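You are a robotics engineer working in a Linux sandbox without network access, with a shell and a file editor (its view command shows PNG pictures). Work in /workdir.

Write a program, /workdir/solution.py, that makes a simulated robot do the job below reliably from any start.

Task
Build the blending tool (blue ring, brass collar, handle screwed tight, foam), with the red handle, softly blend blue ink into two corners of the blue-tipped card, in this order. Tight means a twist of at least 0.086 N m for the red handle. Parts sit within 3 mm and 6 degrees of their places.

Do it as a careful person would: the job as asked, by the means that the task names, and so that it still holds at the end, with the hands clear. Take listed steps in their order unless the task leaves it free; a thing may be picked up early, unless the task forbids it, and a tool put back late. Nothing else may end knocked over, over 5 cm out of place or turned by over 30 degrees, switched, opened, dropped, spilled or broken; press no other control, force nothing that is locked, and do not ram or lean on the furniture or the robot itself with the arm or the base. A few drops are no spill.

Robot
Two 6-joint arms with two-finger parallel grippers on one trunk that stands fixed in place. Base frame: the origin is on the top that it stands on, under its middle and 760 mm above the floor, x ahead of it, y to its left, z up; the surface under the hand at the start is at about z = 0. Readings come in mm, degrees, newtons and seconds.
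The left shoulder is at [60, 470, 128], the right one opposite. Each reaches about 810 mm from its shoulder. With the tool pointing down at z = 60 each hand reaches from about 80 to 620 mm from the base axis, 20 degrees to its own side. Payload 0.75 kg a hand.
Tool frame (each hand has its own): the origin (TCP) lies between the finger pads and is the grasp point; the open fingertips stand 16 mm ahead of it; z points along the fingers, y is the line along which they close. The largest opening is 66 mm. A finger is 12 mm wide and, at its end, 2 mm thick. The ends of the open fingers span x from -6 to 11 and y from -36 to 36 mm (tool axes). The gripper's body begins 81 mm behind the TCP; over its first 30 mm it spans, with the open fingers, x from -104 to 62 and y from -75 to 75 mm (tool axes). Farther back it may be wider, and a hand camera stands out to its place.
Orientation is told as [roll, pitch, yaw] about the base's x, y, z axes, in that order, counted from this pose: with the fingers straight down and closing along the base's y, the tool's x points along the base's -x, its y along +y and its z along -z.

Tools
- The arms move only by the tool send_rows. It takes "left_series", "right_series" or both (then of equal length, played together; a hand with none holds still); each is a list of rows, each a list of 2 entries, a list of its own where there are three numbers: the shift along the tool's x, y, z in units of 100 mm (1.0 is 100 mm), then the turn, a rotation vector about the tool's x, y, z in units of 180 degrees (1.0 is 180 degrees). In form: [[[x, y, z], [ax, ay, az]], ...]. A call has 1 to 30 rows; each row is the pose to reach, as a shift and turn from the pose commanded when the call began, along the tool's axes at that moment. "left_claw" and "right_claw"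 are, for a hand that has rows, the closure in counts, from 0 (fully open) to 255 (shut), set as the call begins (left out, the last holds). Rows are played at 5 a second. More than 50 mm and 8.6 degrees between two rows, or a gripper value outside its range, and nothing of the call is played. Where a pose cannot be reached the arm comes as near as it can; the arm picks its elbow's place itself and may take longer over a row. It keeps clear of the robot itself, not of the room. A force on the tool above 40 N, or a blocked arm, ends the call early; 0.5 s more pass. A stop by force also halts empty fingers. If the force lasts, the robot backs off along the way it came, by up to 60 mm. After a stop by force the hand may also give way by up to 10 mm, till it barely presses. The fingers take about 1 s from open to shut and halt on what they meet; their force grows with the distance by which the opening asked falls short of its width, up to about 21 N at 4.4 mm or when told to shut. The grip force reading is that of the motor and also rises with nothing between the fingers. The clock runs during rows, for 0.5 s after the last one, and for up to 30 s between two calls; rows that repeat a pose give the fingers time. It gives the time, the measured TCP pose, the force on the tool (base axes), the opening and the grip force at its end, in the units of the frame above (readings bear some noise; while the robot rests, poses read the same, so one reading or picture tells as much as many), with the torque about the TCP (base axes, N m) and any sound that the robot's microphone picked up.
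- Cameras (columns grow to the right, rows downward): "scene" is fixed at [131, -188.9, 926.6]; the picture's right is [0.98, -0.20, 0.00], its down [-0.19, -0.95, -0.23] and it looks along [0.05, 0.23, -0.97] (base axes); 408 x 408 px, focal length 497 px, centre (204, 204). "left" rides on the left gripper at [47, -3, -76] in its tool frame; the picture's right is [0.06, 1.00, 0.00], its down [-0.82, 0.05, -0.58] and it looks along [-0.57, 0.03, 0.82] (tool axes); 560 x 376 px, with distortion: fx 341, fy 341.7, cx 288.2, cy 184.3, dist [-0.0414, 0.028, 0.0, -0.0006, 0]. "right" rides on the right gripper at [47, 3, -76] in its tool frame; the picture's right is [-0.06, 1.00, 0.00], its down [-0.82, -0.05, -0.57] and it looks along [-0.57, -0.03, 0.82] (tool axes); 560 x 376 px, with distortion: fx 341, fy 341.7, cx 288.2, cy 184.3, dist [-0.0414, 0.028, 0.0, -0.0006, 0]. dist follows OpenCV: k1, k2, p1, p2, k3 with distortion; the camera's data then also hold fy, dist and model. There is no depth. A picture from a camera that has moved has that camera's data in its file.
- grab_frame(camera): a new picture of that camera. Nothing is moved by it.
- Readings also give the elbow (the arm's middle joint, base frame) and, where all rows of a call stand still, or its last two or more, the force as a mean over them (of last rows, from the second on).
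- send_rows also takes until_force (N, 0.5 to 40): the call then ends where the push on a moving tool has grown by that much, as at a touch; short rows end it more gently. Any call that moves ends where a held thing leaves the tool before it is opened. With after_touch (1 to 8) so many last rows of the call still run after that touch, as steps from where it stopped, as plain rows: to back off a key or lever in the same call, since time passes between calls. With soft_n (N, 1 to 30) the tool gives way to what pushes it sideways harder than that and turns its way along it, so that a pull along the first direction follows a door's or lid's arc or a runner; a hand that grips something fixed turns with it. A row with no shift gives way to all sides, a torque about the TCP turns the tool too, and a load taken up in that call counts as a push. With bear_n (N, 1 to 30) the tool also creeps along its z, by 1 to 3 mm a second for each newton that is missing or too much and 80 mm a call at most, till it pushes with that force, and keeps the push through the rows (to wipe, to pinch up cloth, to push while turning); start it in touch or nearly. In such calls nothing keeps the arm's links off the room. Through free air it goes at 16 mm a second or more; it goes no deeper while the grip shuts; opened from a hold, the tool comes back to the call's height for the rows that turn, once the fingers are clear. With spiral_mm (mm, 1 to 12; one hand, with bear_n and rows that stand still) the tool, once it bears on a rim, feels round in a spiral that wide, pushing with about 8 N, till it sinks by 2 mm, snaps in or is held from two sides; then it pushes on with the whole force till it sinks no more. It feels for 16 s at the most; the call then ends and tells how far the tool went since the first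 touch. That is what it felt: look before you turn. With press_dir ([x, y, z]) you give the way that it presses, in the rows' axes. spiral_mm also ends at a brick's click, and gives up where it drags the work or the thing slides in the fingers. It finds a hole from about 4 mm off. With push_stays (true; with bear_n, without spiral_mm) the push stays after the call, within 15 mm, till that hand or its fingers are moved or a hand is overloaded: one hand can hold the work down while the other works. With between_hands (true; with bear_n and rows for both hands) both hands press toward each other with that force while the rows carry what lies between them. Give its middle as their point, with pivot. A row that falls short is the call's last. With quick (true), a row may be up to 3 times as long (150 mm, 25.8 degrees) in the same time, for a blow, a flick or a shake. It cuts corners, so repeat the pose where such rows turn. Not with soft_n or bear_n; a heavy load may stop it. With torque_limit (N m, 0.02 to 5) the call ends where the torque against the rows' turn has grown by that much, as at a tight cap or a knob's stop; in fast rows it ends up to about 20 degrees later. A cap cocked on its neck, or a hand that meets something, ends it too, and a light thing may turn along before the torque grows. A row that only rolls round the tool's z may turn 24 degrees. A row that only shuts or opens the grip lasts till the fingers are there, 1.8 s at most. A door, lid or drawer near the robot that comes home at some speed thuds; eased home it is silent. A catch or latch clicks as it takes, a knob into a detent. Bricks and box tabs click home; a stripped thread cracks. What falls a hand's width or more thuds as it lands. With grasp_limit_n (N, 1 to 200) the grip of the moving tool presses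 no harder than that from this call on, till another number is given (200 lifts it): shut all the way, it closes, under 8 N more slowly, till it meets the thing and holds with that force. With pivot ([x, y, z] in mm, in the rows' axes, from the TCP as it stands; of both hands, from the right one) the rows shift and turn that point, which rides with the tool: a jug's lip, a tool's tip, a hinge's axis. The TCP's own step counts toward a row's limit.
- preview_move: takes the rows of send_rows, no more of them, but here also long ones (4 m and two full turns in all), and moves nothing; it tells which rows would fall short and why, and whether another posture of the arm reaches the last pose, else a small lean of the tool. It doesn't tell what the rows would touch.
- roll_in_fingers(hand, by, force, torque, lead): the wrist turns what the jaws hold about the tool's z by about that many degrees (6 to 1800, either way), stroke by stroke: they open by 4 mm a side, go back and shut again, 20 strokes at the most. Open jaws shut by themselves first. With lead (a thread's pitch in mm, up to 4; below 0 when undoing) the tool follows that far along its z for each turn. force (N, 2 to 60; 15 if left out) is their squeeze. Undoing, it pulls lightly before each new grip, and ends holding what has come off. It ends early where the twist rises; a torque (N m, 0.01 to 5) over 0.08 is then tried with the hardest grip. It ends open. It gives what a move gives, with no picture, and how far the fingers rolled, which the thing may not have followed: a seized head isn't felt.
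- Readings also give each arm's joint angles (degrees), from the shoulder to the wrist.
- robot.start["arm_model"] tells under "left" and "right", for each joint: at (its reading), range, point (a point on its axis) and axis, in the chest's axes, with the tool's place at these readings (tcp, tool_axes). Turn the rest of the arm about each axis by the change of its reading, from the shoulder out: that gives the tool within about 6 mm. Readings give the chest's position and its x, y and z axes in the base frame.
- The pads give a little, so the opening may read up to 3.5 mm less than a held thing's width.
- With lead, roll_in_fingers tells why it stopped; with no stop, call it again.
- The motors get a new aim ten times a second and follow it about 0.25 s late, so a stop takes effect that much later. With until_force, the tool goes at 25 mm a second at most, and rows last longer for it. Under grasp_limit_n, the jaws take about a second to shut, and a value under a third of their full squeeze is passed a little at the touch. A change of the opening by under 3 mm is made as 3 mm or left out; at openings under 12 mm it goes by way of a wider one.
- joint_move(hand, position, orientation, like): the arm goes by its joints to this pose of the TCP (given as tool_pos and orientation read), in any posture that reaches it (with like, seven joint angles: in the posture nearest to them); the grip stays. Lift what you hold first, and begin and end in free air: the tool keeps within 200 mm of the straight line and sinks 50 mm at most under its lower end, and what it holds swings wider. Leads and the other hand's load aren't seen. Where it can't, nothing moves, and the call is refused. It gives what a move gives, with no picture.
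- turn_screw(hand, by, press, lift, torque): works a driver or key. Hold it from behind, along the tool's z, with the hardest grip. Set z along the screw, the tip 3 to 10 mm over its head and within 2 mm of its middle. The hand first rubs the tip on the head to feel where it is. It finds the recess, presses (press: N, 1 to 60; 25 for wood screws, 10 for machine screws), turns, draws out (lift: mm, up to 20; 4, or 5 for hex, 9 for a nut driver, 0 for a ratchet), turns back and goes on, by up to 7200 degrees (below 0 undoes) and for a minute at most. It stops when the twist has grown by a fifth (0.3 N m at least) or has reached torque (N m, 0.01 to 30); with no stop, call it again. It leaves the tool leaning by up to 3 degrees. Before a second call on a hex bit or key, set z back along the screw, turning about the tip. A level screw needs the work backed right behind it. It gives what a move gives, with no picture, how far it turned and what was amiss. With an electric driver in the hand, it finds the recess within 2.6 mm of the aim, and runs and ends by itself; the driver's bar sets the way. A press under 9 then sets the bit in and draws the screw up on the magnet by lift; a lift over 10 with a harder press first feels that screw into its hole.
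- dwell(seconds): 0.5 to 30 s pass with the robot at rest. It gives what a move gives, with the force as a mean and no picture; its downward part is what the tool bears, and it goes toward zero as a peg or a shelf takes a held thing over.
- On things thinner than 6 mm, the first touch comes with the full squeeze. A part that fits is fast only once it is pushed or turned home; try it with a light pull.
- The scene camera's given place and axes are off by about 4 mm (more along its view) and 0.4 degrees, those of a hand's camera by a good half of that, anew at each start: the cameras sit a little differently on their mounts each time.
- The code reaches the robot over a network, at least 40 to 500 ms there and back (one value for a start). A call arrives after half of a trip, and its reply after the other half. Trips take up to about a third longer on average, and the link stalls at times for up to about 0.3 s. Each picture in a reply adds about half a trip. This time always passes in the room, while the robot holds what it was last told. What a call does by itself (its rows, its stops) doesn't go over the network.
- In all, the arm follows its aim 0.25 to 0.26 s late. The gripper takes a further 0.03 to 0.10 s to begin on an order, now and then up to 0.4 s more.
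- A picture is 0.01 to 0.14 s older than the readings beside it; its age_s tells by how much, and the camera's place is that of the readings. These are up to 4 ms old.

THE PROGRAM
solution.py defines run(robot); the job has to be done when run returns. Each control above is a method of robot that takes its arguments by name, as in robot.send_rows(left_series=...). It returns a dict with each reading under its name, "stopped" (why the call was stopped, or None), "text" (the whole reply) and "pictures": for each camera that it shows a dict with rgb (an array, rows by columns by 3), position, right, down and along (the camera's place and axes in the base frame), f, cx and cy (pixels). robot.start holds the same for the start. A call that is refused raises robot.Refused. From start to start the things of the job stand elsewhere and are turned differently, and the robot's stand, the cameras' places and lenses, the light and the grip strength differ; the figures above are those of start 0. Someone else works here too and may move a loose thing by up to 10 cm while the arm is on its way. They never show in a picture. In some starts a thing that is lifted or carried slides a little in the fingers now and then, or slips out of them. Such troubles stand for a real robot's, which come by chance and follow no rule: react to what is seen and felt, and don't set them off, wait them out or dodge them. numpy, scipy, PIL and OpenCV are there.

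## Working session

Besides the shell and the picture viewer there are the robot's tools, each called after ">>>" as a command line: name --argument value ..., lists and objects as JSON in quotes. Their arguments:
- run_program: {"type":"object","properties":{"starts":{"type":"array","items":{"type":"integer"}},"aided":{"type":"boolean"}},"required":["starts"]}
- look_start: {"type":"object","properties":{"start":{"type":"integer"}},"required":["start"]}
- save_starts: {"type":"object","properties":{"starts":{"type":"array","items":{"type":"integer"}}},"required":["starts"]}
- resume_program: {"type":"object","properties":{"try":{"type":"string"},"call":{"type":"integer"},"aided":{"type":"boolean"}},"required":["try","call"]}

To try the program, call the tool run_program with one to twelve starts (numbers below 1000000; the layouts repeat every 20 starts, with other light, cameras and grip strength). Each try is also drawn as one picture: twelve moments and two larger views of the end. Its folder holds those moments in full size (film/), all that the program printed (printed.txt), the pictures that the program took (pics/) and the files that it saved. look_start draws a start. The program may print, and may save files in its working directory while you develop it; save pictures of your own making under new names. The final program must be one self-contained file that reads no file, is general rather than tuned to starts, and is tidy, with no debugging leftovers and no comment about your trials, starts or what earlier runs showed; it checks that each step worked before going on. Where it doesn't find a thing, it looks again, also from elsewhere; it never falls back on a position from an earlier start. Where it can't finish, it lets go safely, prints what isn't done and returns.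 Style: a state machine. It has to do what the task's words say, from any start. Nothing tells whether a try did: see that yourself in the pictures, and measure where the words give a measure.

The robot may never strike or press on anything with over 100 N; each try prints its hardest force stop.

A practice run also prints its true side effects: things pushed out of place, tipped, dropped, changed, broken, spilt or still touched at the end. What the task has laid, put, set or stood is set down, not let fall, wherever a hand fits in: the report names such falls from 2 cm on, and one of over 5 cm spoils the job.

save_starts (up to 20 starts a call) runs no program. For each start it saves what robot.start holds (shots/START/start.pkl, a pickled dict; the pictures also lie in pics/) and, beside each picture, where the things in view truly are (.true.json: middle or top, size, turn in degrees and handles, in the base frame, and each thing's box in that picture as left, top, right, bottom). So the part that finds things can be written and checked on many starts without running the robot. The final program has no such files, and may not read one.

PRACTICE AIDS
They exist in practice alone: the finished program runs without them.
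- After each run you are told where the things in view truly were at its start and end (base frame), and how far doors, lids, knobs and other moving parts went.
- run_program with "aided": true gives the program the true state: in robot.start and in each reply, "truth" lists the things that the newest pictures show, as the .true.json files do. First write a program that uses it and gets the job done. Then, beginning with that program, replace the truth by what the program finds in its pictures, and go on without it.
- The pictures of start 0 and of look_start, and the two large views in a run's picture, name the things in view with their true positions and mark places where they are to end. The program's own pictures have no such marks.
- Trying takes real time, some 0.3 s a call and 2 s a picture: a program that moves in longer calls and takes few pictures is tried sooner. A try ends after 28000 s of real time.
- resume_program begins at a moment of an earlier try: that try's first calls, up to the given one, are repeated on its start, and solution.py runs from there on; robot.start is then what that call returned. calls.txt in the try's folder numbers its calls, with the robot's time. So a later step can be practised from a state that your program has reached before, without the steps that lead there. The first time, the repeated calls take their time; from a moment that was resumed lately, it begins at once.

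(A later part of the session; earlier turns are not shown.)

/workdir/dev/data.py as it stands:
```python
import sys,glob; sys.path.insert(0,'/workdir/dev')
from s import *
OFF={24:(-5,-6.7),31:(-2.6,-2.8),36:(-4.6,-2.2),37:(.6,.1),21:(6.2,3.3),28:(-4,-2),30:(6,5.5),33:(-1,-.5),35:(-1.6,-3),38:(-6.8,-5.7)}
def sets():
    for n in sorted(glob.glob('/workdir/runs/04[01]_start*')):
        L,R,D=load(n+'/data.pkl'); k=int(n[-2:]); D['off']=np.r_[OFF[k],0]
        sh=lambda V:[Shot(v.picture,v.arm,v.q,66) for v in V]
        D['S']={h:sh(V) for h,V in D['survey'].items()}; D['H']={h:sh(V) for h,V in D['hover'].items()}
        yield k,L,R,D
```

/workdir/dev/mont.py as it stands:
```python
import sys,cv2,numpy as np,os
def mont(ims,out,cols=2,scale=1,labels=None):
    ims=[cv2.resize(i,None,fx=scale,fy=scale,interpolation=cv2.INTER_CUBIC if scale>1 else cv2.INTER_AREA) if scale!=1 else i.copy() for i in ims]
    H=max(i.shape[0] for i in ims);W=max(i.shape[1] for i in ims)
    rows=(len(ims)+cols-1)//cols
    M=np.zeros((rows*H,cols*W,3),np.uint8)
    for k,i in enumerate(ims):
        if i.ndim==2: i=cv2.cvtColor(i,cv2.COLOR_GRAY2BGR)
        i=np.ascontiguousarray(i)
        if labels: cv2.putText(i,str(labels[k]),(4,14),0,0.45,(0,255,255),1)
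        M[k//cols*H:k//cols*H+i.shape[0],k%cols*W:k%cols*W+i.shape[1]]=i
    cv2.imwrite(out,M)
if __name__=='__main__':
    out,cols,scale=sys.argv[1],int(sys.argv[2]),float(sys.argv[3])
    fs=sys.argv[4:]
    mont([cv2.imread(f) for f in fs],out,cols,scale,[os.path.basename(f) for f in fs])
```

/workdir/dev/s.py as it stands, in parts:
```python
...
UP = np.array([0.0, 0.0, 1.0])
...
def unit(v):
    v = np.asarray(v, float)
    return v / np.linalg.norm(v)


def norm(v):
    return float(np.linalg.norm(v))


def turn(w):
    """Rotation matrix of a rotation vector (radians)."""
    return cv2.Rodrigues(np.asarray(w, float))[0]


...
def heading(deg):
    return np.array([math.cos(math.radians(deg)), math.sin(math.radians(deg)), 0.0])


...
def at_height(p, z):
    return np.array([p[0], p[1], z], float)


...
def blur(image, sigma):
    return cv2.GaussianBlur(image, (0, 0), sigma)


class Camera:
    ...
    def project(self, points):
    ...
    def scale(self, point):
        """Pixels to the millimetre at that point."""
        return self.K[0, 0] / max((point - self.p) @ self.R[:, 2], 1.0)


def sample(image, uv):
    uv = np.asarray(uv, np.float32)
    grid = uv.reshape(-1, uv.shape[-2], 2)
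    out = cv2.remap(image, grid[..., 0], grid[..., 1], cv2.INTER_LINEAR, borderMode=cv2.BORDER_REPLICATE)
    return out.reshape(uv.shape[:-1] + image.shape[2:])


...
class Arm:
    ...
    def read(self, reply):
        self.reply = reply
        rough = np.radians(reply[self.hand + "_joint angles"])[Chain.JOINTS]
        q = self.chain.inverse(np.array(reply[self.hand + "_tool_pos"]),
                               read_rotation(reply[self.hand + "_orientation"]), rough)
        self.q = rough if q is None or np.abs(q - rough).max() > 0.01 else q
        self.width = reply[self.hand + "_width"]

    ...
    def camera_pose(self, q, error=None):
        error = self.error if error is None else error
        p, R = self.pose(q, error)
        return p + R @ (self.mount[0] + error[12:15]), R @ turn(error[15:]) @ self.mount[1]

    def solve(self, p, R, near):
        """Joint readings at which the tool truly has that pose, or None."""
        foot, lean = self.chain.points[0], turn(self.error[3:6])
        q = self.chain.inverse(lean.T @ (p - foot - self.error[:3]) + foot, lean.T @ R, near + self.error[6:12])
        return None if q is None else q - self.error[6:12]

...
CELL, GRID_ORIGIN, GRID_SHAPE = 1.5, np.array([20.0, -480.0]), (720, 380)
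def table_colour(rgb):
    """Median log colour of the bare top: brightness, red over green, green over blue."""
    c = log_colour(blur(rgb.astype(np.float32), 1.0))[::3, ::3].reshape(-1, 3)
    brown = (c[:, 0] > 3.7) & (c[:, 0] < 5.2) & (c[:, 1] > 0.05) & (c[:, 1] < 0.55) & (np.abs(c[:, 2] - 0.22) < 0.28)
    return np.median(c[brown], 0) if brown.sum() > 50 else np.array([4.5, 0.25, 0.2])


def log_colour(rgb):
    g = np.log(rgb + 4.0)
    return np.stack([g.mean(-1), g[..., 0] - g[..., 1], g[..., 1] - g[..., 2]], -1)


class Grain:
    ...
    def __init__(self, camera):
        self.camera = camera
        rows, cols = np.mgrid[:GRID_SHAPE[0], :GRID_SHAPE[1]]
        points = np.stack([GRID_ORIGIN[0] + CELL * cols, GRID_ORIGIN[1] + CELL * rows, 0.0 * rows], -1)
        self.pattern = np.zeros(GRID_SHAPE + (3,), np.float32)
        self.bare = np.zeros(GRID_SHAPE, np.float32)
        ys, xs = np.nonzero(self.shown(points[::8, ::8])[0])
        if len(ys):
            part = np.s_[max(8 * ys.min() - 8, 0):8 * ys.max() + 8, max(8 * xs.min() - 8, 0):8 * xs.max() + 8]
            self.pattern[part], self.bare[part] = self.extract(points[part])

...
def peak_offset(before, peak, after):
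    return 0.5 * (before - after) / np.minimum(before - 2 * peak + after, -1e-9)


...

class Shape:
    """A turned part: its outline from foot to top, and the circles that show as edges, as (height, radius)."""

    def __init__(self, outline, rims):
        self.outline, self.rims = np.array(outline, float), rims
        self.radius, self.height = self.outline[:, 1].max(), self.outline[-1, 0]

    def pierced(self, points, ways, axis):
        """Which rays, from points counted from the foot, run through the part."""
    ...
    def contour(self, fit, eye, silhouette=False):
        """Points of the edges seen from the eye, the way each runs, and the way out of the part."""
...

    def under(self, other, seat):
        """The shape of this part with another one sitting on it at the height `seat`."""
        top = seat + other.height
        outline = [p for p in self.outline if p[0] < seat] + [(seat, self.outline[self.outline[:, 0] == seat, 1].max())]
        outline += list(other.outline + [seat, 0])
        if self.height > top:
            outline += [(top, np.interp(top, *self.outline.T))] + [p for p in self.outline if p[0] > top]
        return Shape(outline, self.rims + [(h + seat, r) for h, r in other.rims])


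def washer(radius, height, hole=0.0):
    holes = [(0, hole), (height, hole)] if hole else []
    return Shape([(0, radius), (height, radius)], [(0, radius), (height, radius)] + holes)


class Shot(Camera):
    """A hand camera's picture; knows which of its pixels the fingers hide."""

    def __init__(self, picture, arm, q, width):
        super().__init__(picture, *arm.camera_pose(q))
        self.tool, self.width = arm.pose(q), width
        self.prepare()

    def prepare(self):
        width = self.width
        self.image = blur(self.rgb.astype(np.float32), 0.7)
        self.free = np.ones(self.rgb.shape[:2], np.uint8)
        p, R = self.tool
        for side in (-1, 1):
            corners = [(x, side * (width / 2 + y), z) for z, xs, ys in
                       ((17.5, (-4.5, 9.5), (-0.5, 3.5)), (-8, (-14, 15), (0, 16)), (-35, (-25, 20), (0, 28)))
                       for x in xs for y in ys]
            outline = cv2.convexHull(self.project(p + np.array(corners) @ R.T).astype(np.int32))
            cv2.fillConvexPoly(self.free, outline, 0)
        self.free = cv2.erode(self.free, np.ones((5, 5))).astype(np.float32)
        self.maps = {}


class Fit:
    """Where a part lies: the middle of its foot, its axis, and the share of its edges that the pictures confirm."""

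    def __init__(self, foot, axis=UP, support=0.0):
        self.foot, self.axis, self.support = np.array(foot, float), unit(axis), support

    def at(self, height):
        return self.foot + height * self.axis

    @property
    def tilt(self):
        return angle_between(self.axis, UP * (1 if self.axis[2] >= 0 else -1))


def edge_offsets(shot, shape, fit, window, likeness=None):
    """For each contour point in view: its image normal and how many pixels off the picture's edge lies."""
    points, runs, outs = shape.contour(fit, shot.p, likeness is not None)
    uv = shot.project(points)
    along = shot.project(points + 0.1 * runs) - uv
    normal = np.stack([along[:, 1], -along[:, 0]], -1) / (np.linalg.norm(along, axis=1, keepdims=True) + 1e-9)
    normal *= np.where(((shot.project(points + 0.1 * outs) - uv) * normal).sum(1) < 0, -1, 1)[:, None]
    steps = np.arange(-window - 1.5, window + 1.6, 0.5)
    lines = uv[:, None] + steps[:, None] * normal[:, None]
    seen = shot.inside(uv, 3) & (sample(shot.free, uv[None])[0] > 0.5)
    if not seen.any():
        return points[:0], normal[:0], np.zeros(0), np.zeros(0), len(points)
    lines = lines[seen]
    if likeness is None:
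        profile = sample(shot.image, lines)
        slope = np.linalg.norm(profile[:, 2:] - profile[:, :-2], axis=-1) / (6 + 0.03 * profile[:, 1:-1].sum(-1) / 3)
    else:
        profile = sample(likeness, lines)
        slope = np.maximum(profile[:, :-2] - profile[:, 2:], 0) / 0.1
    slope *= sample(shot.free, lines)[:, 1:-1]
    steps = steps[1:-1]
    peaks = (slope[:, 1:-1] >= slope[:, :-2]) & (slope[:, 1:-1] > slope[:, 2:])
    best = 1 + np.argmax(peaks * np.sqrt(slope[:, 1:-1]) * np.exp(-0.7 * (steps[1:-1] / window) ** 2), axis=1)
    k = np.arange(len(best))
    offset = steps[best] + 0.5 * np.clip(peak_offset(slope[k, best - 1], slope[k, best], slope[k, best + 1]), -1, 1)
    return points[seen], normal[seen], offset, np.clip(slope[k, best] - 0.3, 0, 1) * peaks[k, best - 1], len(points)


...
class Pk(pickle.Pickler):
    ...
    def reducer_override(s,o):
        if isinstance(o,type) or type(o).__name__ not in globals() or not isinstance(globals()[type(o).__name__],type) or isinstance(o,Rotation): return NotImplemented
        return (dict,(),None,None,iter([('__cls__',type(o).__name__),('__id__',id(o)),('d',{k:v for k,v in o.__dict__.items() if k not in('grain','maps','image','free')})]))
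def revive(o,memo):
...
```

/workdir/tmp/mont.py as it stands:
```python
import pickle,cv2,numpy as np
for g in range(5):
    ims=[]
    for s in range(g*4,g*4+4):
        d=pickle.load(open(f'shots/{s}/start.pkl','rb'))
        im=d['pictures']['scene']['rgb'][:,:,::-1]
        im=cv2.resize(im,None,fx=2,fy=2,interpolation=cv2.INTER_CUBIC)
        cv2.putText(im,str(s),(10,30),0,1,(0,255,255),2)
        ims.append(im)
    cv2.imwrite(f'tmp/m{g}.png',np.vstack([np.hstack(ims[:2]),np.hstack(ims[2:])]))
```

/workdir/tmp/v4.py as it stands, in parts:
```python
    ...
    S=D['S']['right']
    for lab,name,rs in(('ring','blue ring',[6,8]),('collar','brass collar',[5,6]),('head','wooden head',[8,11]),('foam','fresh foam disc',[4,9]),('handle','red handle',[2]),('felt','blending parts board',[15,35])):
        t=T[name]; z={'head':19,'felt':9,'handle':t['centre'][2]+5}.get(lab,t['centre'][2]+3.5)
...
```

```bash
cd /workdir; head -c 1500 runs/020_start0/printed.txt; echo; echo ---; head -c 2500 runs/018_start0/printed.txt; echo ---; cat dev/e10.py; echo ---; head -c 2500 runs/013_start0/printed.txt
```

```text
[[18.   28.   37.   46.   55.   64.   72.   81.   91.  ]
 [ 0.5   0.2  -0.   -0.1  -0.1   0.2   0.8   0.5  -0.  ]
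 [-0.12 -0.09 -0.05 -0.05 -0.09 -0.1  -0.18 -0.15 -0.14]]
handle [271.0, -42.0, 189.0] y-154.0 t28 n head [281.0, -25.0, 153.0] y60.0 t28
seen by left [-1.48 -1.03 -0.34] [-0.02 -0.   -0.01] 0.4970419575421979
foam [ 263.26 -125.15    9.07] 0.9171202903797926
in hand [-1.18  0.52 56.88] [-1.75  0.18 58.17] [-0. -0. -1.] [ 0.01  0.   -1.  ] 0.28
[ck tight call 354]
4 [ 0.52 -1.32  0.18] [ 0.26 -1.64  0.18] [1.7, 2.2, 10.4] 
m disc [261.0, -130.0, 44.0] y-83.0 t179 n head [257.0, -133.0, 69.0] y83.0 t1
[ck foam call 363]
[ 2.11 -1.47  0.24]
m disc [288.0, -14.0, 3.0] y-83.0 t180 n head [285.0, -16.0, 28.0] y83.0 t1
[ck stood call 383]

---
q5 -10 rel -137 tilt 29
0.03 no stop q5 76 rel -214 tilt 29 -0.235
 regrip q5 -9 rel -214 tilt 29 16.3
0.05 stopped in row 7 (right hand): the torque grew by the amount asked; the commanded pose is now the measured one q5 8 rel -214 tilt 29 0.109
 regrip q5 -10 rel -214 tilt 29 16.3
0.07 no stop q5 45 rel -214 tilt 29 -0.214
 regrip q5 -10 rel -214 tilt 29 16.7
0.09 no stop q5 46 rel -214 tilt 29 -0.071
 regrip q5 -10 rel -214 tilt 29 16.7
0.11 no stop q5 45 rel -215 tilt 29 -0.134
 regrip q5 -10 rel -215 tilt 29 16.7
0.13 no stop q5 45 rel -215 tilt 29 -0.135
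 regrip q5 -10 rel -215 tilt 29 16.7
0.16 no stop q5 45 rel -216 tilt 29 -0.209
 regrip q5 -10 rel -215 tilt 29 16.7
{'stopped': 'the twist at the wrist rose to the torque asked for', 'time_s': 649.5, 'fingers rolled': 22.0, 'strokes': 2, 'pictures': {}} q5 10 rel -215 tilt 29
---
def main(robot):
    L,R,cal,loc=restore(robot,'017_start0/ck_held')
    def rel(): shoot(L); return 'q5 %d rel %d tilt %d'%(math.degrees(R.q[5]),(robot.T['red handle']['yaw']-robot.T['wooden head']['yaw'])%360-360,robot.T['red handle']['tilt'])
    def mom(): return '%.3f'%(read_rotation(R.reply['right_orientation'])[:,2]@R.reply['right_moment'])
    def regrip(to):
        R.claw(counts(30)); R.send([R.aim+ROLL*(to-math.degrees(R.aim[5]))]); R.claw(255); print(' regrip',rel(),R.width)
    R.send([R.aim+ROLL*140]); print(rel())
    for lim in(.03,.05,.07,.09,.11,.13,.16):
        try: R.send([R.aim+ROLL*3*k for k in range(1,20 if lim>.06 else 30)],1,torque_limit=lim); print(lim,'no stop',rel(),mom()); 
        except Trouble as e: print(lim,str(e)[28:150],rel(),mom())
        regrip(-10)
    o=robot.roll_in_fingers(hand='right',by=120,torque=.12,lead=.8); R.read(o); print({k:v for k,v in o.items() if not k.startswith(('left','right_','chest','truth','text'))},rel())
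---
wooden head [ 350.59 -111.01    0.26] [-0.  0.  1.] 0.76 truth [347.0, -119.0, 22.0]
[0.28 1.43 0.36]
grip 13.7
in hand [-0.1   0.23 32.13] [ 0.87 -0.99 32.13] [ 0.01  0.   -1.  ] [ 0.  0. -1.] 0.38
True
42 [0.96 1.24 0.19] [0.6, 0.8, 10.0] handle [347.0, -120.0, 71.0] y149.0 t0 n head [347.0, -119.0, 21.0] y-4.0 t0
39 [1.75 2.89 0.39] [3.0, 2.4, 4.6] handle [347.0, -120.0, 69.0] y149.0 t0 n head [347.0, -119.0, 22.0] y-4.0 t1
36 [1.6  2.34 0.16] [-1.2, -2.4, 8.8] handle [347.0, -119.0, 66.0] y149.0 t0 n head [347.0, -119.0, 21.0] y-3.0 t0
33 [1.84 5.36 0.26] [-0.9, -1.4, 10.4] handle [347.0, -119.0, 66.0] y149.0 t0 n head [347.0, -119.0, 21.0] y-3.0 t0
[ck on call 175]
0 [ 1.38  0.62 38.4 ] [4.2, 5.5, 15.5] 0.05 0.61 handle [348.0, -118.0, 66.0] y105.0 t1 n head [347.0, -118.0, 21.0] y-5.0 t1 
1 [ 0.97  0.34 38.24] [-2.4, -1.7, 11.5] 0.0 0.48 handle [348.0, -118.0, 66.0] y60.0 t0 n head [348.0, -118.0, 21.0] y-6.0 t0 
2 [ 0.68  0.65 38.1 ] [-1.1, -1.5, 8.7] 0.03 0.25 handle [347.0, -118.0, 66.0] y15.0 t0 n head [347.0, -118.0, 21.0] y-7.0 t0 
3 [ 0.33  0.47 37.86] [2.3, 3.4, 11.5] 0.01 0.06 handle [347.0, -118.0, 66.0] y-30.0 t0 n head [347.0, -118.0, 21.0] y-7.0 t0 
4 [ 0.3   1.21 37.7 ] [4.3, 4.8, 13.7] 0.05 0.26 handle [347.0, -118.0, 66.0] y-75.0 t0 n head [347.0, -118.0, 21.0] y-8.0 t0 
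5 [ 0.56  1.51 37.75] [-2.1, -2.2, 9.8] 0.01 0.38 handle [347.0, -118.0, 65.0] y-120.0 t0 n head [347.0, -118.0, 21.0] y-9.0 t0 
6 [ 0.71  1.48 37.67] [-2.0, -2.0, 8.1] 0.03 0.59 handle [347.0, -118.0, 65.0] y-165.0 t0 n head [347.0, -118.0, 21.0] y-10.0 t0 
[ck t1 call 189]
```

```bash
cd /workdir && python dev/mont.py tmp/a.png 3 1.1 runs/041_start28/film/*0.png 2>/dev/null; ls runs/041_start28 runs/041_start28/film | head -40; python - <<'E'
import cv2,glob
f=sorted(glob.glob('/workdir/runs/041_start28/film/*'))
print(f)
import sys; sys.path.insert(0,'/workdir/dev')
from mont import mont
mont([cv2.imread(x) for x in f[-2:]]+[cv2.imread('/workdir/shots/8/pics/'+x) for x in sorted(__import__('os').listdir('/workdir/shots/8/pics')) if x.endswith('scene.png')],'/workdir/tmp/a.png',2,1)
E
```

```text
runs/041_start28:
calls.txt
data.pkl
film
film.png
log.pkl
pics
printed.txt
solution.py

runs/041_start28/film:
00_0s.png
01_14s.png
02_27s.png
03_40s.png
04_57s.png
05_75s.png
06_91s.png
07_105s.png
08_120s.png
09_136s.png
10_155s.png
11_165s.png
['/workdir/runs/041_start28/film/00_0s.png', '/workdir/runs/041_start28/film/01_14s.png', '/workdir/runs/041_start28/film/02_27s.png', '/workdir/runs/041_start28/film/03_40s.png', '/workdir/runs/041_start28/film/04_57s.png', '/workdir/runs/041_start28/film/05_75s.png', '/workdir/runs/041_start28/film/06_91s.png', '/workdir/runs/041_start28/film/07_105s.png', '/workdir/runs/041_start28/film/08_120s.png', '/workdir/runs/041_start28/film/09_136s.png', '/workdir/runs/041_start28/film/10_155s.png', '/workdir/runs/041_start28/film/11_165s.png']
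```

View /workdir/tmp/a.png

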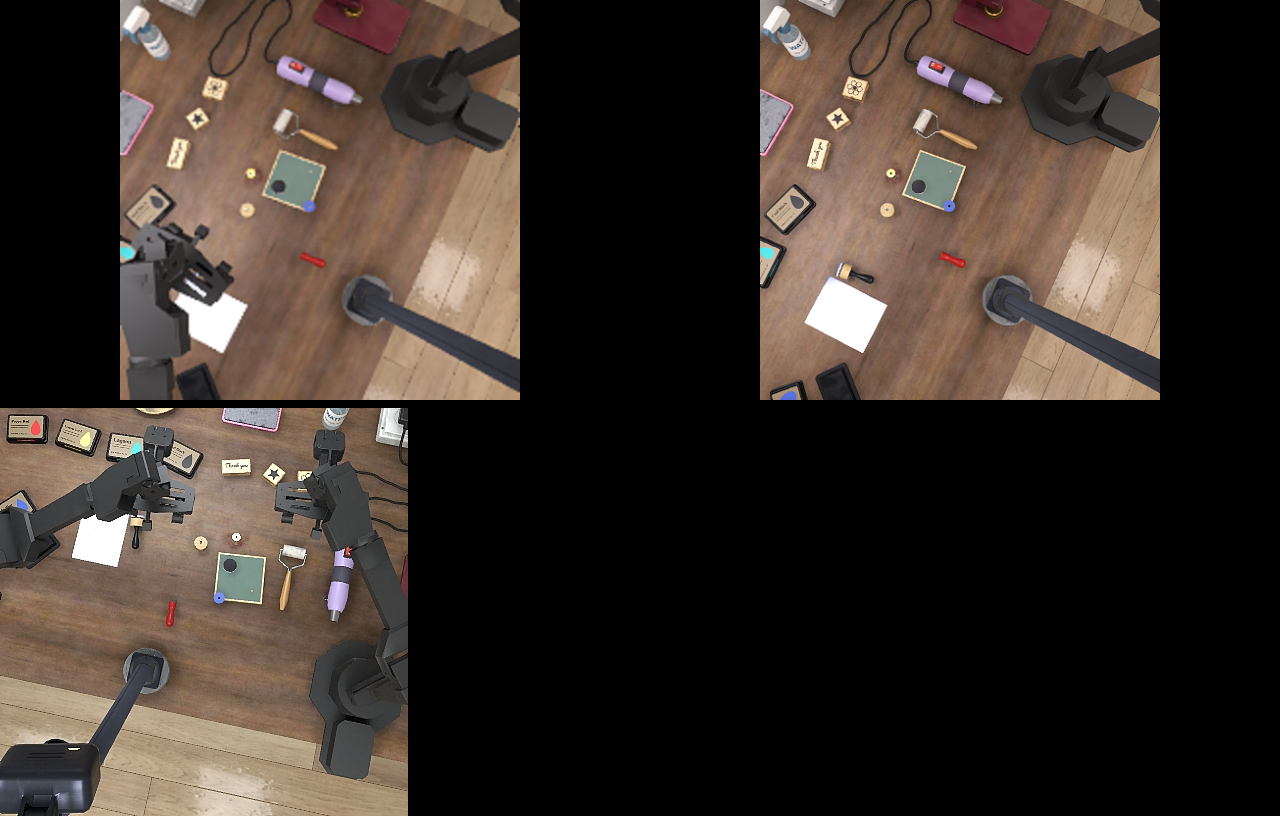

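```bash
cd /workdir && cp -r src tmp/src_v1 && python - <<'E'
import re
s=open('src/40_fit.py').read()
a=s.index('class Shot(Camera):'); b=s.index('class Fit:')
shot='''class Shot(Camera):
    """A hand camera's picture; knows which of its pixels the fingers hide."""

    def __init__(self, picture, arm, q, width):
        super().__init__(picture, *arm.camera_pose(q))
        self.tool, self.width = arm.pose(q), width
        self.prepare()

    def prepare(self):
        self.image = blur(self.rgb.astype(np.float32), 0.7)
        self.colour = (log_colour(self.image) - table_colour(self.rgb)).astype(np.float32)
        self.free = np.ones(self.rgb.shape[:2], np.float32)
        self.maps = {}
        p, R = self.tool
        for side in (-1, 1):
            self.hide([p + R @ (x, side * (self.width / 2 + y), z) for z, xs, ys in FINGER for x in xs for y in ys])

    def hide(self, points):
        outline = cv2.convexHull(self.project(points).astype(np.int32))
        cv2.fillConvexPoly(self.free, outline, 0)
        cv2.polylines(self.free, [outline], True, 0, 5)

    def shows(self, points):
        uv = self.project(np.atleast_2d(points))
        return self.inside(uv, 3) & (sample(self.free, uv) > 0.5)

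    def likeness(self, colour):
        """For each pixel, from 0 to 1, how well it has that colour."""
        if colour not in self.maps:
            low, high = np.float32(COLOURS[colour]).T
            inside = np.minimum(self.colour - low, high - self.colour) / np.float32([0.2, 0.06, 0.08])
            self.maps[colour] = np.clip(0.5 + inside, 0, 1).min(-1)
            if colour == "red":
                self.maps[colour] = np.clip((self.image[..., 0] - self.image[..., 1]) / (0.45 * self.image.sum(-1) + 5), 0, 1)
        return self.maps[colour]


'''
s=s[:a]+shot+s[b:]
s=s.replace('''class Shape:''','''# Brightness, red over green and green over blue, as logarithms and counted from the table's.
COLOURS = {"table": ((-0.7, 0.28), (-0.12, 0.42), (-0.22, 0.13)), "felt": ((-0.3, 0.6), (-0.5, -0.31), (-0.19, -0.02)),
           "blue": ((-0.8, 1.0), (-0.65, -0.15), (-1.3, -0.42)), "brass": ((-1.2, 1.2), (-0.25, 0.25), (0.3, 1.6)),
           "wood": ((0.27, 0.95), (-0.15, 0.02), (-0.01, 0.2)), "red": ((-1.2, 0.6), (0.5, 2.0), (-0.4, 0.2)),
           "grey": ((-0.8, -0.05), (-0.3, -0.15), (-0.32, -0.15)), "black": ((-2.5, -0.65), (-0.36, -0.1), (-0.4, -0.1)),
           "white": ((0.6, 2.0), (-0.45, -0.1), (-0.8, -0.04))}
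FINGER = ((17.5, (-4.5, 9.5), (-0.5, 3.5)), (-8, (-14, 15), (0, 16)), (-35, (-25, 20), (0, 28)), (-55, (-25, 20), (0, 36)))


class Shape:''',1)
a=s.index('def edge_offsets'); 
s=s[:a]+'''def outline_in(shot, shape, fit, silhouette):
    """The contour's points, their pixels, and the way out of the part in the picture."""
    points, runs, outs = shape.contour(fit, shot.p, silhouette)
    uv = shot.project(points)
    along = shot.project(points + 0.1 * runs) - uv
    normal = np.stack([along[:, 1], -along[:, 0]], -1) / (np.linalg.norm(along, axis=1, keepdims=True) + 1e-9)
    return points, uv, normal * np.where(((shot.project(points + 0.1 * outs) - uv) * normal).sum(1) < 0, -1, 1)[:, None]


def edge_offsets(shot, uv, normal, window, colour):
    """How many pixels off each contour point the picture's edge lies, and how clear that edge is."""
    steps = np.arange(-window - 1.5, window + 1.6, 0.5)
    lines = uv[:, None] + steps[:, None] * normal[:, None]
    if colour:
        profile = sample(shot.likeness(colour), lines)
        slope = np.maximum(profile[:, :-2] - profile[:, 2:], 0) / 0.1
    else:
        profile = sample(shot.image, lines)
        slope = np.linalg.norm(profile[:, 2:] - profile[:, :-2], axis=-1) / (6 + 0.01 * profile[:, 1:-1].sum(-1))
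    slope *= sample(shot.free, lines)[:, 1:-1]
    steps = steps[1:-1]
    peaks = (slope[:, 1:-1] >= slope[:, :-2]) & (slope[:, 1:-1] > slope[:, 2:])
    best = 1 + np.argmax(peaks * np.sqrt(slope[:, 1:-1]) * np.exp(-0.7 * (steps[1:-1] / window) ** 2), axis=1)
    k = np.arange(len(best))
    offset = steps[best] + 0.5 * np.clip(peak_offset(slope[k, best - 1], slope[k, best], slope[k, best + 1]), -1, 1)
    return offset, np.clip(slope[k, best] - 0.3, 0, 1) * peaks[k, best - 1]


def refine(shots, shape, fit, windows, spread, colour=None):
    """Move a fit onto the edges in the shots, or onto the border of a colour.

    `windows` are the search widths of the rounds (mm); `spread` is how far the fit may stray
    from the start: sideways and in height (mm), and in tilt (degrees).
    """
    start, fit = fit, Fit(fit.foot, fit.axis)
    prior = 1 / np.array([spread[0], spread[0], spread[1]] + [math.radians(spread[2])] * 3) ** 2
    for window in windows:
        H = np.diag(prior)
        g = prior * np.r_[start.foot - fit.foot, np.cross(fit.axis, start.axis)]
        agree, seen, total = 0.0, 0, 0
        for shot in shots:
            points, uv, normal = outline_in(shot, shape, fit, bool(colour))
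            shown = shot.shows(points)
            seen, total = seen + shown.sum(), total + len(points)
            if not shown.any():
                continue
            points, uv, normal = points[shown], uv[shown], normal[shown]
            pixels = max(2.0, window * shot.scale(fit.foot))
            offset, strength = edge_offsets(shot, uv, normal, pixels, colour)
            shift = np.stack([((shot.project(points + 0.1 * e) - uv) * normal).sum(1) * 10 for e in np.eye(3)], -1)
            J = np.c_[shift, np.cross(points - fit.foot, shift)]
            weight = strength / (1 + (offset / (0.35 * pixels)) ** 2) / max(1.0, 0.3 * pixels) ** 2
            H, g = H + J.T @ (J * weight[:, None]), g + J.T @ (weight * offset)
            agree += (strength * np.exp(-0.5 * (offset / (0.5 + 0.25 * shot.scale(fit.foot))) ** 2)).sum()
        step = np.linalg.solve(H, g)
        fit = Fit(fit.foot + step[:3], turn(step[3:]) @ fit.axis, agree / max(seen, 0.5 * total, 1))
    return fit


def scan(shots, shape, fit, reach, colour=None):
    """Slide a fit sideways, by up to `reach` mm, to where its contour lies best on the pictures' edges."""
    step = 2.0 if colour else 1.0
    ticks = np.arange(-(reach // step), reach // step + 1) * step
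    shifts = np.array([(x, y, 0.0) for x in ticks for y in ticks if math.hypot(x, y) <= reach])
    score = np.zeros(len(shifts))
    for shot in shots:
        points, _, normal = outline_in(shot, shape, fit, bool(colour))
        spots = shot.project(points + shifts[:, None])
        if colour:
            inner, outer = (sample(shot.likeness(colour), spots + side * 2 * shot.scale(fit.foot) * normal) for side in (-1, 1))
            slope = inner - outer
        else:
            inner, outer = (sample(shot.image, spots + side * 1.2 * normal) for side in (-1, 1))
            slope = np.linalg.norm(outer - inner, axis=-1) / (12 + 0.02 * (outer + inner).sum(-1))
        score += (np.minimum(slope, 1) * sample(shot.free, spots) * shot.inside(spots, 2)).mean(1) / len(shots)
    return Fit(fit.foot + shifts[np.argmax(score)], fit.axis, score.max())

'''
s=s.replace('''    def under(self, other, seat):''','''    def skin(self, fit, margin=0.0):
        """Points all over the part's surface."""
        across = unit(np.cross(fit.axis, [0.6, 0.8, 0.001]))
        radial = np.array([turn(fit.axis * k * math.pi / 6) @ across for k in range(12)])
        return np.concatenate([fit.at(h) + (r + margin) * radial for h, r in self.outline])

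    def under(self, other, seat):''')
open('src/40_fit.py','w').write(s)
E
cat > src/45_parts.py <<'E'

# ---------------------------------------------------------------- the parts, and finding them

class Part:
    """A thing to look for.

    `patch` is a circle on it (height, radius) that shows its colour. Each of `rests` is a way to
    lie: its tilt, and the level of the coloured spot over the table and over the part's foot.
    """

    def __init__(self, name, shape, colour, patch, rests):
        self.name, self.shape, self.colour, self.patch, self.rests = name, shape, colour, patch, rests
        self.border = colour if name == "red handle" else None

    def poses(self, spot):
        for tilt, level, height in self.rests:
            if level == spot[2]:
                turns = [0] if not tilt else range(0, 360, 15 if self.shape.height > 30 else 45)
                for yaw in turns:
                    axis = math.cos(math.radians(tilt)) * UP + math.sin(math.radians(tilt)) * heading(yaw)
                    yield Fit(spot - height * axis, axis)

    def tint(self, shots, fit):
        """How well the part's colour shows where the fit puts it, in the picture that shows it best."""
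        height, radius = self.patch
        points = washer(radius, 0).skin(Fit(fit.at(height), fit.axis))
        shares = [sample(shot.likeness(self.colour), shot.project(points))[shot.shows(points)] for shot in shots]
        return max([share.mean() for share in shares if len(share) >= 8] + [0.0])

    def fit(self, shots, pose, windows=(2, 1.5, 1, 0.7, 0.5, 0.5)):
        """Refine a pose; a part that turns out to stand upright is held to that."""
        fit = refine(shots, self.shape, pose, windows, (6, 6, 25 if pose.tilt > 1 else 0.01), self.border)
        if pose.tilt > 1 and fit.tilt < 9:
            upright = Fit(fit.at(self.shape.height / 2) - UP * self.shape.height / 2)
            fit = refine(shots, self.shape, upright, windows[-3:], (3, 3, 0.01), self.border)
        return fit

    def merit(self, shots, fit):
        lowest = self.shape.skin(fit)[:, 2].min()
        return (fit.support * min(1.0, 0.3 + 1.5 * self.tint(shots, fit)) * (0.92 if fit.tilt > 1 else 1.0)
                * (lowest > -3.0))

    def spots(self, shots, near, reach):
        """Places where the part's colour shows in a patch of about its size."""
        found = []
        for level in {rest[1] for rest in self.rests}:
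            share = top_view(shots, self.colour, level)[0]
            sigma = 0.6 * self.shape.radius / CELL
            score = (blur(share, sigma) - blur(share, 2.5 * sigma)) * (np.linalg.norm(GRID - near[:2], axis=-1) < reach)
            peaks = (score == cv2.dilate(score, np.ones((13, 13)))) & (score > 0.06)
            found += [(score[y, x], at_height(GRID[y, x], level)) for y, x in np.argwhere(peaks)]
        return [spot for _, spot in sorted(found, key=lambda entry: -entry[0])[:6]]

    def find(self, shots, near, reach):
        """Fits of the part within `reach` mm of a place, the likeliest first."""
        fits = []
        for spot in self.spots(shots, near, reach):
            views = sorted((shot for shot in shots if shot.shows(spot)[0]), key=lambda shot: norm(shot.p - spot))[:3]
            poses = [scan(views, self.shape, pose, 12 if self.border else 7, self.border) for pose in self.poses(spot)]
            for pose in sorted(poses, key=lambda pose: -pose.support - 0.1 * (pose.tilt < 1))[:4] if views else []:
                fit = self.fit(views, pose)
                fits.append(Fit(fit.foot, fit.axis, self.merit(views, fit)))
        return sorted(fits, key=lambda fit: -fit.support)


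def top_view(shots, colour, level):
    """The share of the shots in which each cell of a level has that colour, and how many show it."""
    points = np.dstack([GRID, np.full(GRID_SHAPE, level)])
    total, count = np.zeros((2,) + GRID_SHAPE, np.float32)
    for shot in shots:
        uv = shot.project(points)
        shown = shot.inside(uv, 2) * sample(shot.free, uv) * (np.linalg.norm(points - shot.p, axis=-1) < 2.2 * shot.p[2])
        total, count = total + shown * sample(shot.likeness(colour), uv), count + shown
    return (total / np.maximum(count, 1)).astype(np.float32), count


HEAD_TOP, RING_TOP, COLLAR_TOP, STUD_TOP, FOAM_THICKNESS, BOARD_TOP = 19.0, 27.0, 35.0, 43.0, 5.6, 9.0
HEAD_SHAPE = Shape([(0, 15.4), (18, 15.6), (19, 14.4), (19, 2.5), (42, 2.5), (43, 1.6)], [(0, 15.4), (18, 15.6), (43, 1.6)])
HANDLE_SHAPE = Shape([(0, 8.6), (11.5, 8.6), (15, 7.3), (19, 6.6), (23, 6.45), (28, 6.8), (34, 7.7), (40, 8.7),
                      (45, 9.15), (50, 8.7), (53.5, 7.2), (55.3, 5), (56, 2)], [(0, 8.6)])

RING = Part("blue ring", washer(12.5, 8, 2.7), "blue", (4, 7), [(0, 11, 7), (35, 11, 4), (90, 11, 4)])
COLLAR = Part("brass collar", washer(9.5, 8, 2.6), "brass", (4, 4.5), [(0, 9, 7), (35, 9, 4), (90, 9, 4)])
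HANDLE = Part("red handle", HANDLE_SHAPE, "red", (42, 4), [(90, 12, 36), (0, 45, 45)])
FOAM = Part("foam", washer(15.4, FOAM_THICKNESS), "grey", (FOAM_THICKNESS, 8), [(0, 14, 5)])
HEAD = Part("wooden head", HEAD_SHAPE, "wood", (19, 10), [(0, 19, 19)])
WITH_RING = Part("head with the ring", HEAD.shape.under(RING.shape, HEAD_TOP), "blue", (27, 9), [(0, 27, 27)])
WITH_COLLAR = Part("head with the collar", WITH_RING.shape.under(COLLAR.shape, RING_TOP), "brass", (35, 6.5), [(0, 35, 35)])
WITH_HANDLE = Part("tool", WITH_COLLAR.shape.under(HANDLE.shape, COLLAR_TOP), "red", (80, 4), [(0, 80, 80), (99, 12, 70)])
WITH_FOAM = Part("tool with the foam", FOAM.shape.under(WITH_HANDLE.shape, FOAM_THICKNESS), "red", (85, 4),
                 [(0, 85, 85), (99, 12, 76)])
E
sed -i 's/^CELL, GRID_ORIGIN, GRID_SHAPE = .*/&\nGRID = GRID_ORIGIN + CELL * np.dstack(np.mgrid[:GRID_SHAPE[0], :GRID_SHAPE[1]][::-1])/' src/30_calib.py
python - <<'E'
s=open('/workdir/src/30_calib.py').read()
s=s.replace('''        rows, cols = np.mgrid[:GRID_SHAPE[0], :GRID_SHAPE[1]]
        points = np.stack([GRID_ORIGIN[0] + CELL * cols, GRID_ORIGIN[1] + CELL * rows, 0.0 * rows], -1)
''','''        points = np.dstack([GRID, np.zeros(GRID_SHAPE)])
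''')
open('/workdir/src/30_calib.py','w').write(s)
s=open('/workdir/dev/ck.py').read()
s=s.replace("'maps','image','free')","'maps','image','free','colour') or isinstance(v,str)")
open('/workdir/dev/ck.py','w').write(s)
E
cat > dev/mk.sh <<'E'
cd /workdir; cat src/*.py dev/ck.py dev/viz.py > dev/s.py
E
sh dev/mk.sh; cat > tmp/t1.py <<'E'
import sys; sys.path.insert(0,'/workdir/dev')
from data import *
NAMES={RING:'blue ring',COLLAR:'brass collar',HANDLE:'red handle',FOAM:'fresh foam disc',HEAD:'wooden head'}
for k,L,R,D in sets():
    for mode in('survey','hover'):
        out=[];t0=time.time()
        for part,name in NAMES.items():
            t=D['truth'][name]; c=np.array(t['centre'])+D['off']
            F=part.find(D['S']['right'],np.array([270,-150,0]),300) if mode=='survey' else part.find(D['H'][name],c,130)
            if not F: out.append('none'); continue
            f=F[0]; e=norm(f.at(part.shape.height/2)-c); other=[g.support for g in F if norm(g.at(part.shape.height/2)-c)>15]
            out.append(f"{name[-4:]} e{e:.1f} t{f.tilt:.0f}/{t['tilt']} {f.support:.2f}|{max(other+[0]):.2f}")
        print(k,mode[0],*out,'%.0fs'%(time.time()-t0),sep='  ')
E
python tmp/t1.py
```

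```text
24  s  ring e1.1 t0/0 0.74|0.00  llar e1.1 t0/0 0.79|0.65  ndle e2.1 t88/89 0.71|0.30  disc e0.5 t0/180 0.77|0.43  head e1.3 t0/0 0.72|0.44  3s
24  h  ring e1.0 t0/0 0.82|0.00  llar e1.8 t0/0 0.89|0.19  ndle e2.6 t90/89 0.71|0.39  disc e1.0 t0/180 0.87|0.00  head e1.1 t0/0 0.86|0.22  2s
31  s  ring e0.7 t33/33 0.81|0.00  llar e0.8 t34/36 0.77|0.23  ndle e1.0 t88/89 0.77|0.29  disc e0.6 t0/180 0.88|0.37  head e0.8 t0/0 0.82|0.44  3s
31  h  ring e0.6 t32/33 0.84|0.00  llar e0.8 t35/36 0.83|0.13  ndle e0.8 t87/89 0.79|0.27  disc e0.4 t0/180 0.88|0.00  head e0.3 t0/0 0.90|0.33  2s
36  s  ring e0.6 t0/0 0.84|0.00  llar e1.5 t90/90 0.59|0.33  ndle e0.4 t90/89 0.76|0.16  disc e0.3 t0/180 0.85|0.39  head e0.6 t0/0 0.81|0.49  3s
36  h  ring e0.6 t0/0 0.86|0.00  llar e1.8 t89/90 0.76|0.00  ndle e0.7 t90/89 0.80|0.47  disc e0.7 t0/180 0.91|0.00  head e0.6 t0/0 0.88|0.12  2s
37  s  ring e0.7 t0/0 0.88|0.00  llar e0.7 t88/90 0.66|0.26  ndle e0.7 t90/89 0.79|0.18  disc e0.4 t0/180 0.83|0.35  head e0.7 t0/0 0.79|0.51  3s
37  h  ring e0.6 t0/0 0.89|0.00  llar e0.6 t90/90 0.72|0.15  ndle e1.1 t90/89 0.79|0.18  disc e0.4 t0/180 0.90|0.00  head e0.4 t0/0 0.89|0.09  2s
21  s  ring e1.6 t0/0 0.77|0.00  llar e1.1 t0/0 0.80|0.64  ndle e25.2 t0/83 0.73|0.73  disc e0.4 t0/180 0.78|0.42  head e0.9 t0/0 0.75|0.37  2s
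21  h  ring e1.1 t0/0 0.83|0.00  llar e1.3 t0/0 0.86|0.00  ndle e1.3 t82/83 0.69|0.20  disc e0.4 t0/180 0.90|0.00  head e0.7 t0/0 0.85|0.19  2s
28  s  ring e0.3 t0/0 0.78|0.00  llar e0.5 t0/0 0.76|0.34  ndle e0.7 t89/89 0.71|0.21  disc e0.3 t0/180 0.78|0.29  head e0.6 t0/0 0.76|0.48  3s
28  h  ring e0.3 t0/0 0.88|0.00  llar e0.2 t0/0 0.82|0.21  ndle e1.1 t88/89 0.75|0.36  disc e0.5 t0/180 0.87|0.00  head e0.2 t0/0 0.86|0.11  2s
30  s  ring e0.8 t0/0 0.82|0.00  llar e1.5 t0/0 0.83|0.23  ndle e1.0 t78/78 0.67|0.25  disc e0.7 t0/180 0.85|0.36  head e1.4 t0/0 0.76|0.43  3s
30  h  ring e1.0 t0/0 0.87|0.00  llar e1.1 t0/0 0.87|0.00  ndle e1.0 t78/78 0.76|0.30  disc e0.2 t0/180 0.87|0.00  head e0.8 t0/0 0.90|0.15  2s
33  s  ring e0.8 t0/0 0.85|0.00  llar e0.3 t0/0 0.89|0.00  ndle e0.4 t89/89 0.73|0.69  disc e0.4 t0/180 0.85|0.35  head e0.4 t0/0 0.79|0.52  3s
33  h  ring e0.6 t0/0 0.90|0.00  llar e0.3 t0/0 0.89|0.00  ndle e1.3 t89/89 0.82|0.48  disc e0.4 t0/180 0.90|0.00  head e0.3 t0/0 0.88|0.08  2s
35  s  ring e1.2 t39/40 0.61|0.00  llar e0.4 t0/0 0.68|0.32  ndle e1.0 t90/89 0.68|0.27  disc e0.9 t0/180 0.74|0.45  head e0.8 t0/0 0.76|0.43  2s
35  h  ring e1.3 t39/40 0.76|0.00  llar e0.1 t0/0 0.80|0.00  ndle e1.2 t87/89 0.68|0.30  disc e0.4 t0/180 0.86|0.00  head e0.6 t0/0 0.78|0.07  2s
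38  s  ring e0.4 t0/0 0.83|0.00  llar e0.4 t0/0 0.80|0.31  ndle e3.0 t78/105 0.58|0.38  disc e1.0 t0/180 0.85|0.42  head e0.7 t0/0 0.79|0.43  3s
38  h  ring e0.5 t0/0 0.89|0.00  llar e0.5 t0/0 0.79|0.16  ndle e1.8 t77/105 0.73|0.46  disc e1.1 t0/180 0.85|0.00  head e0.7 t0/0 0.82|0.13  2s
```

```bash
cd /workdir && cat > tmp/t2.py <<'E'
import sys; sys.path.insert(0,'/workdir/dev')
from data import *
ims=[]
for k,L,R,D in sets():
    for kk,part in((21,HANDLE),(33,HANDLE),(21,COLLAR),(24,COLLAR)):
        if k==kk:
            S=D['S']['right']; F=part.find(S,np.array([270,-150,0]),300)
            print(k,part.name,[(f.foot.round().tolist(),round(f.tilt),round(float(f.support),2),sum(int(s.shows(f.at(4))[0]) for s in S)) for f in F[:6]])
E
python tmp/t2.py
```

```text
24 brass collar [([350.0, -293.0, 0.0], 0, 0.79, 2), ([351.0, -293.0, 0.0], 13, 0.68, 2), ([211.0, -360.0, 4.0], 36, 0.65, 1), ([216.0, -359.0, 5.0], 36, 0.64, 1), ([211.0, -360.0, 4.0], 36, 0.64, 1), ([351.0, -292.0, 4.0], 19, 0.51, 2)]
21 red handle [([270.0, -317.0, 0.0], 0, 0.73, 2), ([271.0, -324.0, 13.0], 86, 0.63, 2), ([262.0, -279.0, 17.0], 82, 0.54, 2), ([269.0, -325.0, 13.0], 84, 0.44, 2), ([263.0, -287.0, 8.0], 0, 0.35, 2), ([262.0, -283.0, 14.0], 85, 0.31, 2)]
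21 brass collar [([181.0, -260.0, 0.0], 0, 0.8, 3), ([181.0, -260.0, 0.0], 0, 0.79, 3), ([181.0, -260.0, 0.0], 0, 0.79, 3), ([224.0, -351.0, 5.0], 36, 0.64, 1), ([230.0, -348.0, 7.0], 37, 0.63, 1), ([224.0, -353.0, 4.0], 36, 0.45, 1)]
33 red handle [([287.0, -56.0, 9.0], 89, 0.73, 4), ([287.0, -56.0, 9.0], 90, 0.7, 4), ([358.0, -338.0, 6.0], 0, 0.69, 2), ([287.0, -107.0, 10.0], 89, 0.54, 4), ([285.0, -107.0, 7.0], 77, 0.31, 4), ([287.0, -49.0, 10.0], 90, 0.29, 4)]
```

```bash
cd /workdir && cat runs/037_start0/printed.txt; cat tmp/card5.py | head -40
```

```text
[[ 2.89  2.59  1.69  0.69  0.1  -0.31]
 [ 1.3   3.4   3.6   4.3   6.9  11.2 ]]
[[220.0, 231.0, 0.0], [219.0, 123.0, 0.0], [359.0, 122.0, 0.0], [359.0, 230.0, 0.0]]
[221. 234. 224. 126. 363. 130. 361. 238.] 2
[221. 235. 224. 127. 363. 131. 360. 239.] 1
[218. 234. 221. 127. 360. 130. 357. 238.] 1
[224. 240. 230. 132. 369. 139. 364. 247.] 1
[[ 4.81  2.91  1.91  0.11 -0.2  -0.2 ]
 [ 4.3   4.3   5.5   5.4  11.9  16.5 ]]
[[224.0, 239.0, 0.0], [230.0, 132.0, 0.0], [369.0, 139.0, 0.0], [364.0, 247.0, 0.0]]
[231. 242. 231. 134. 371. 136. 370. 244.] 1
[227. 237. 231. 129. 370. 133. 367. 241.] 1
[234. 235. 234. 127. 373. 127. 373. 235.] 1
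[236. 229. 236. 121. 375. 120. 376. 228.] 2
import sys; sys.path.insert(0,'/workdir/tmp')
from card import *
S=shots_of(sys.argv[1],'/workdir/runs/020_start0/ck_stood.pkl'); rows=[]
for i in map(int,sys.argv[2:]):
    r=rect(S[i],205,110,180,145,2); w=r[...,2]>140; d=blur(ink(r)*w,1.5)/(blur(w*1.,1.5)+1e-6); d-=np.percentile(d[w],25)
    h=cv2.applyColorMap(np.clip(d*600,0,255).astype(np.uint8),cv2.COLORMAP_JET); h[~w]=0; rows.append(np.hstack([r[...,::-1].astype(np.uint8),h]))
cv2.imwrite('/workdir/tmp/b.png',np.vstack(rows))
```

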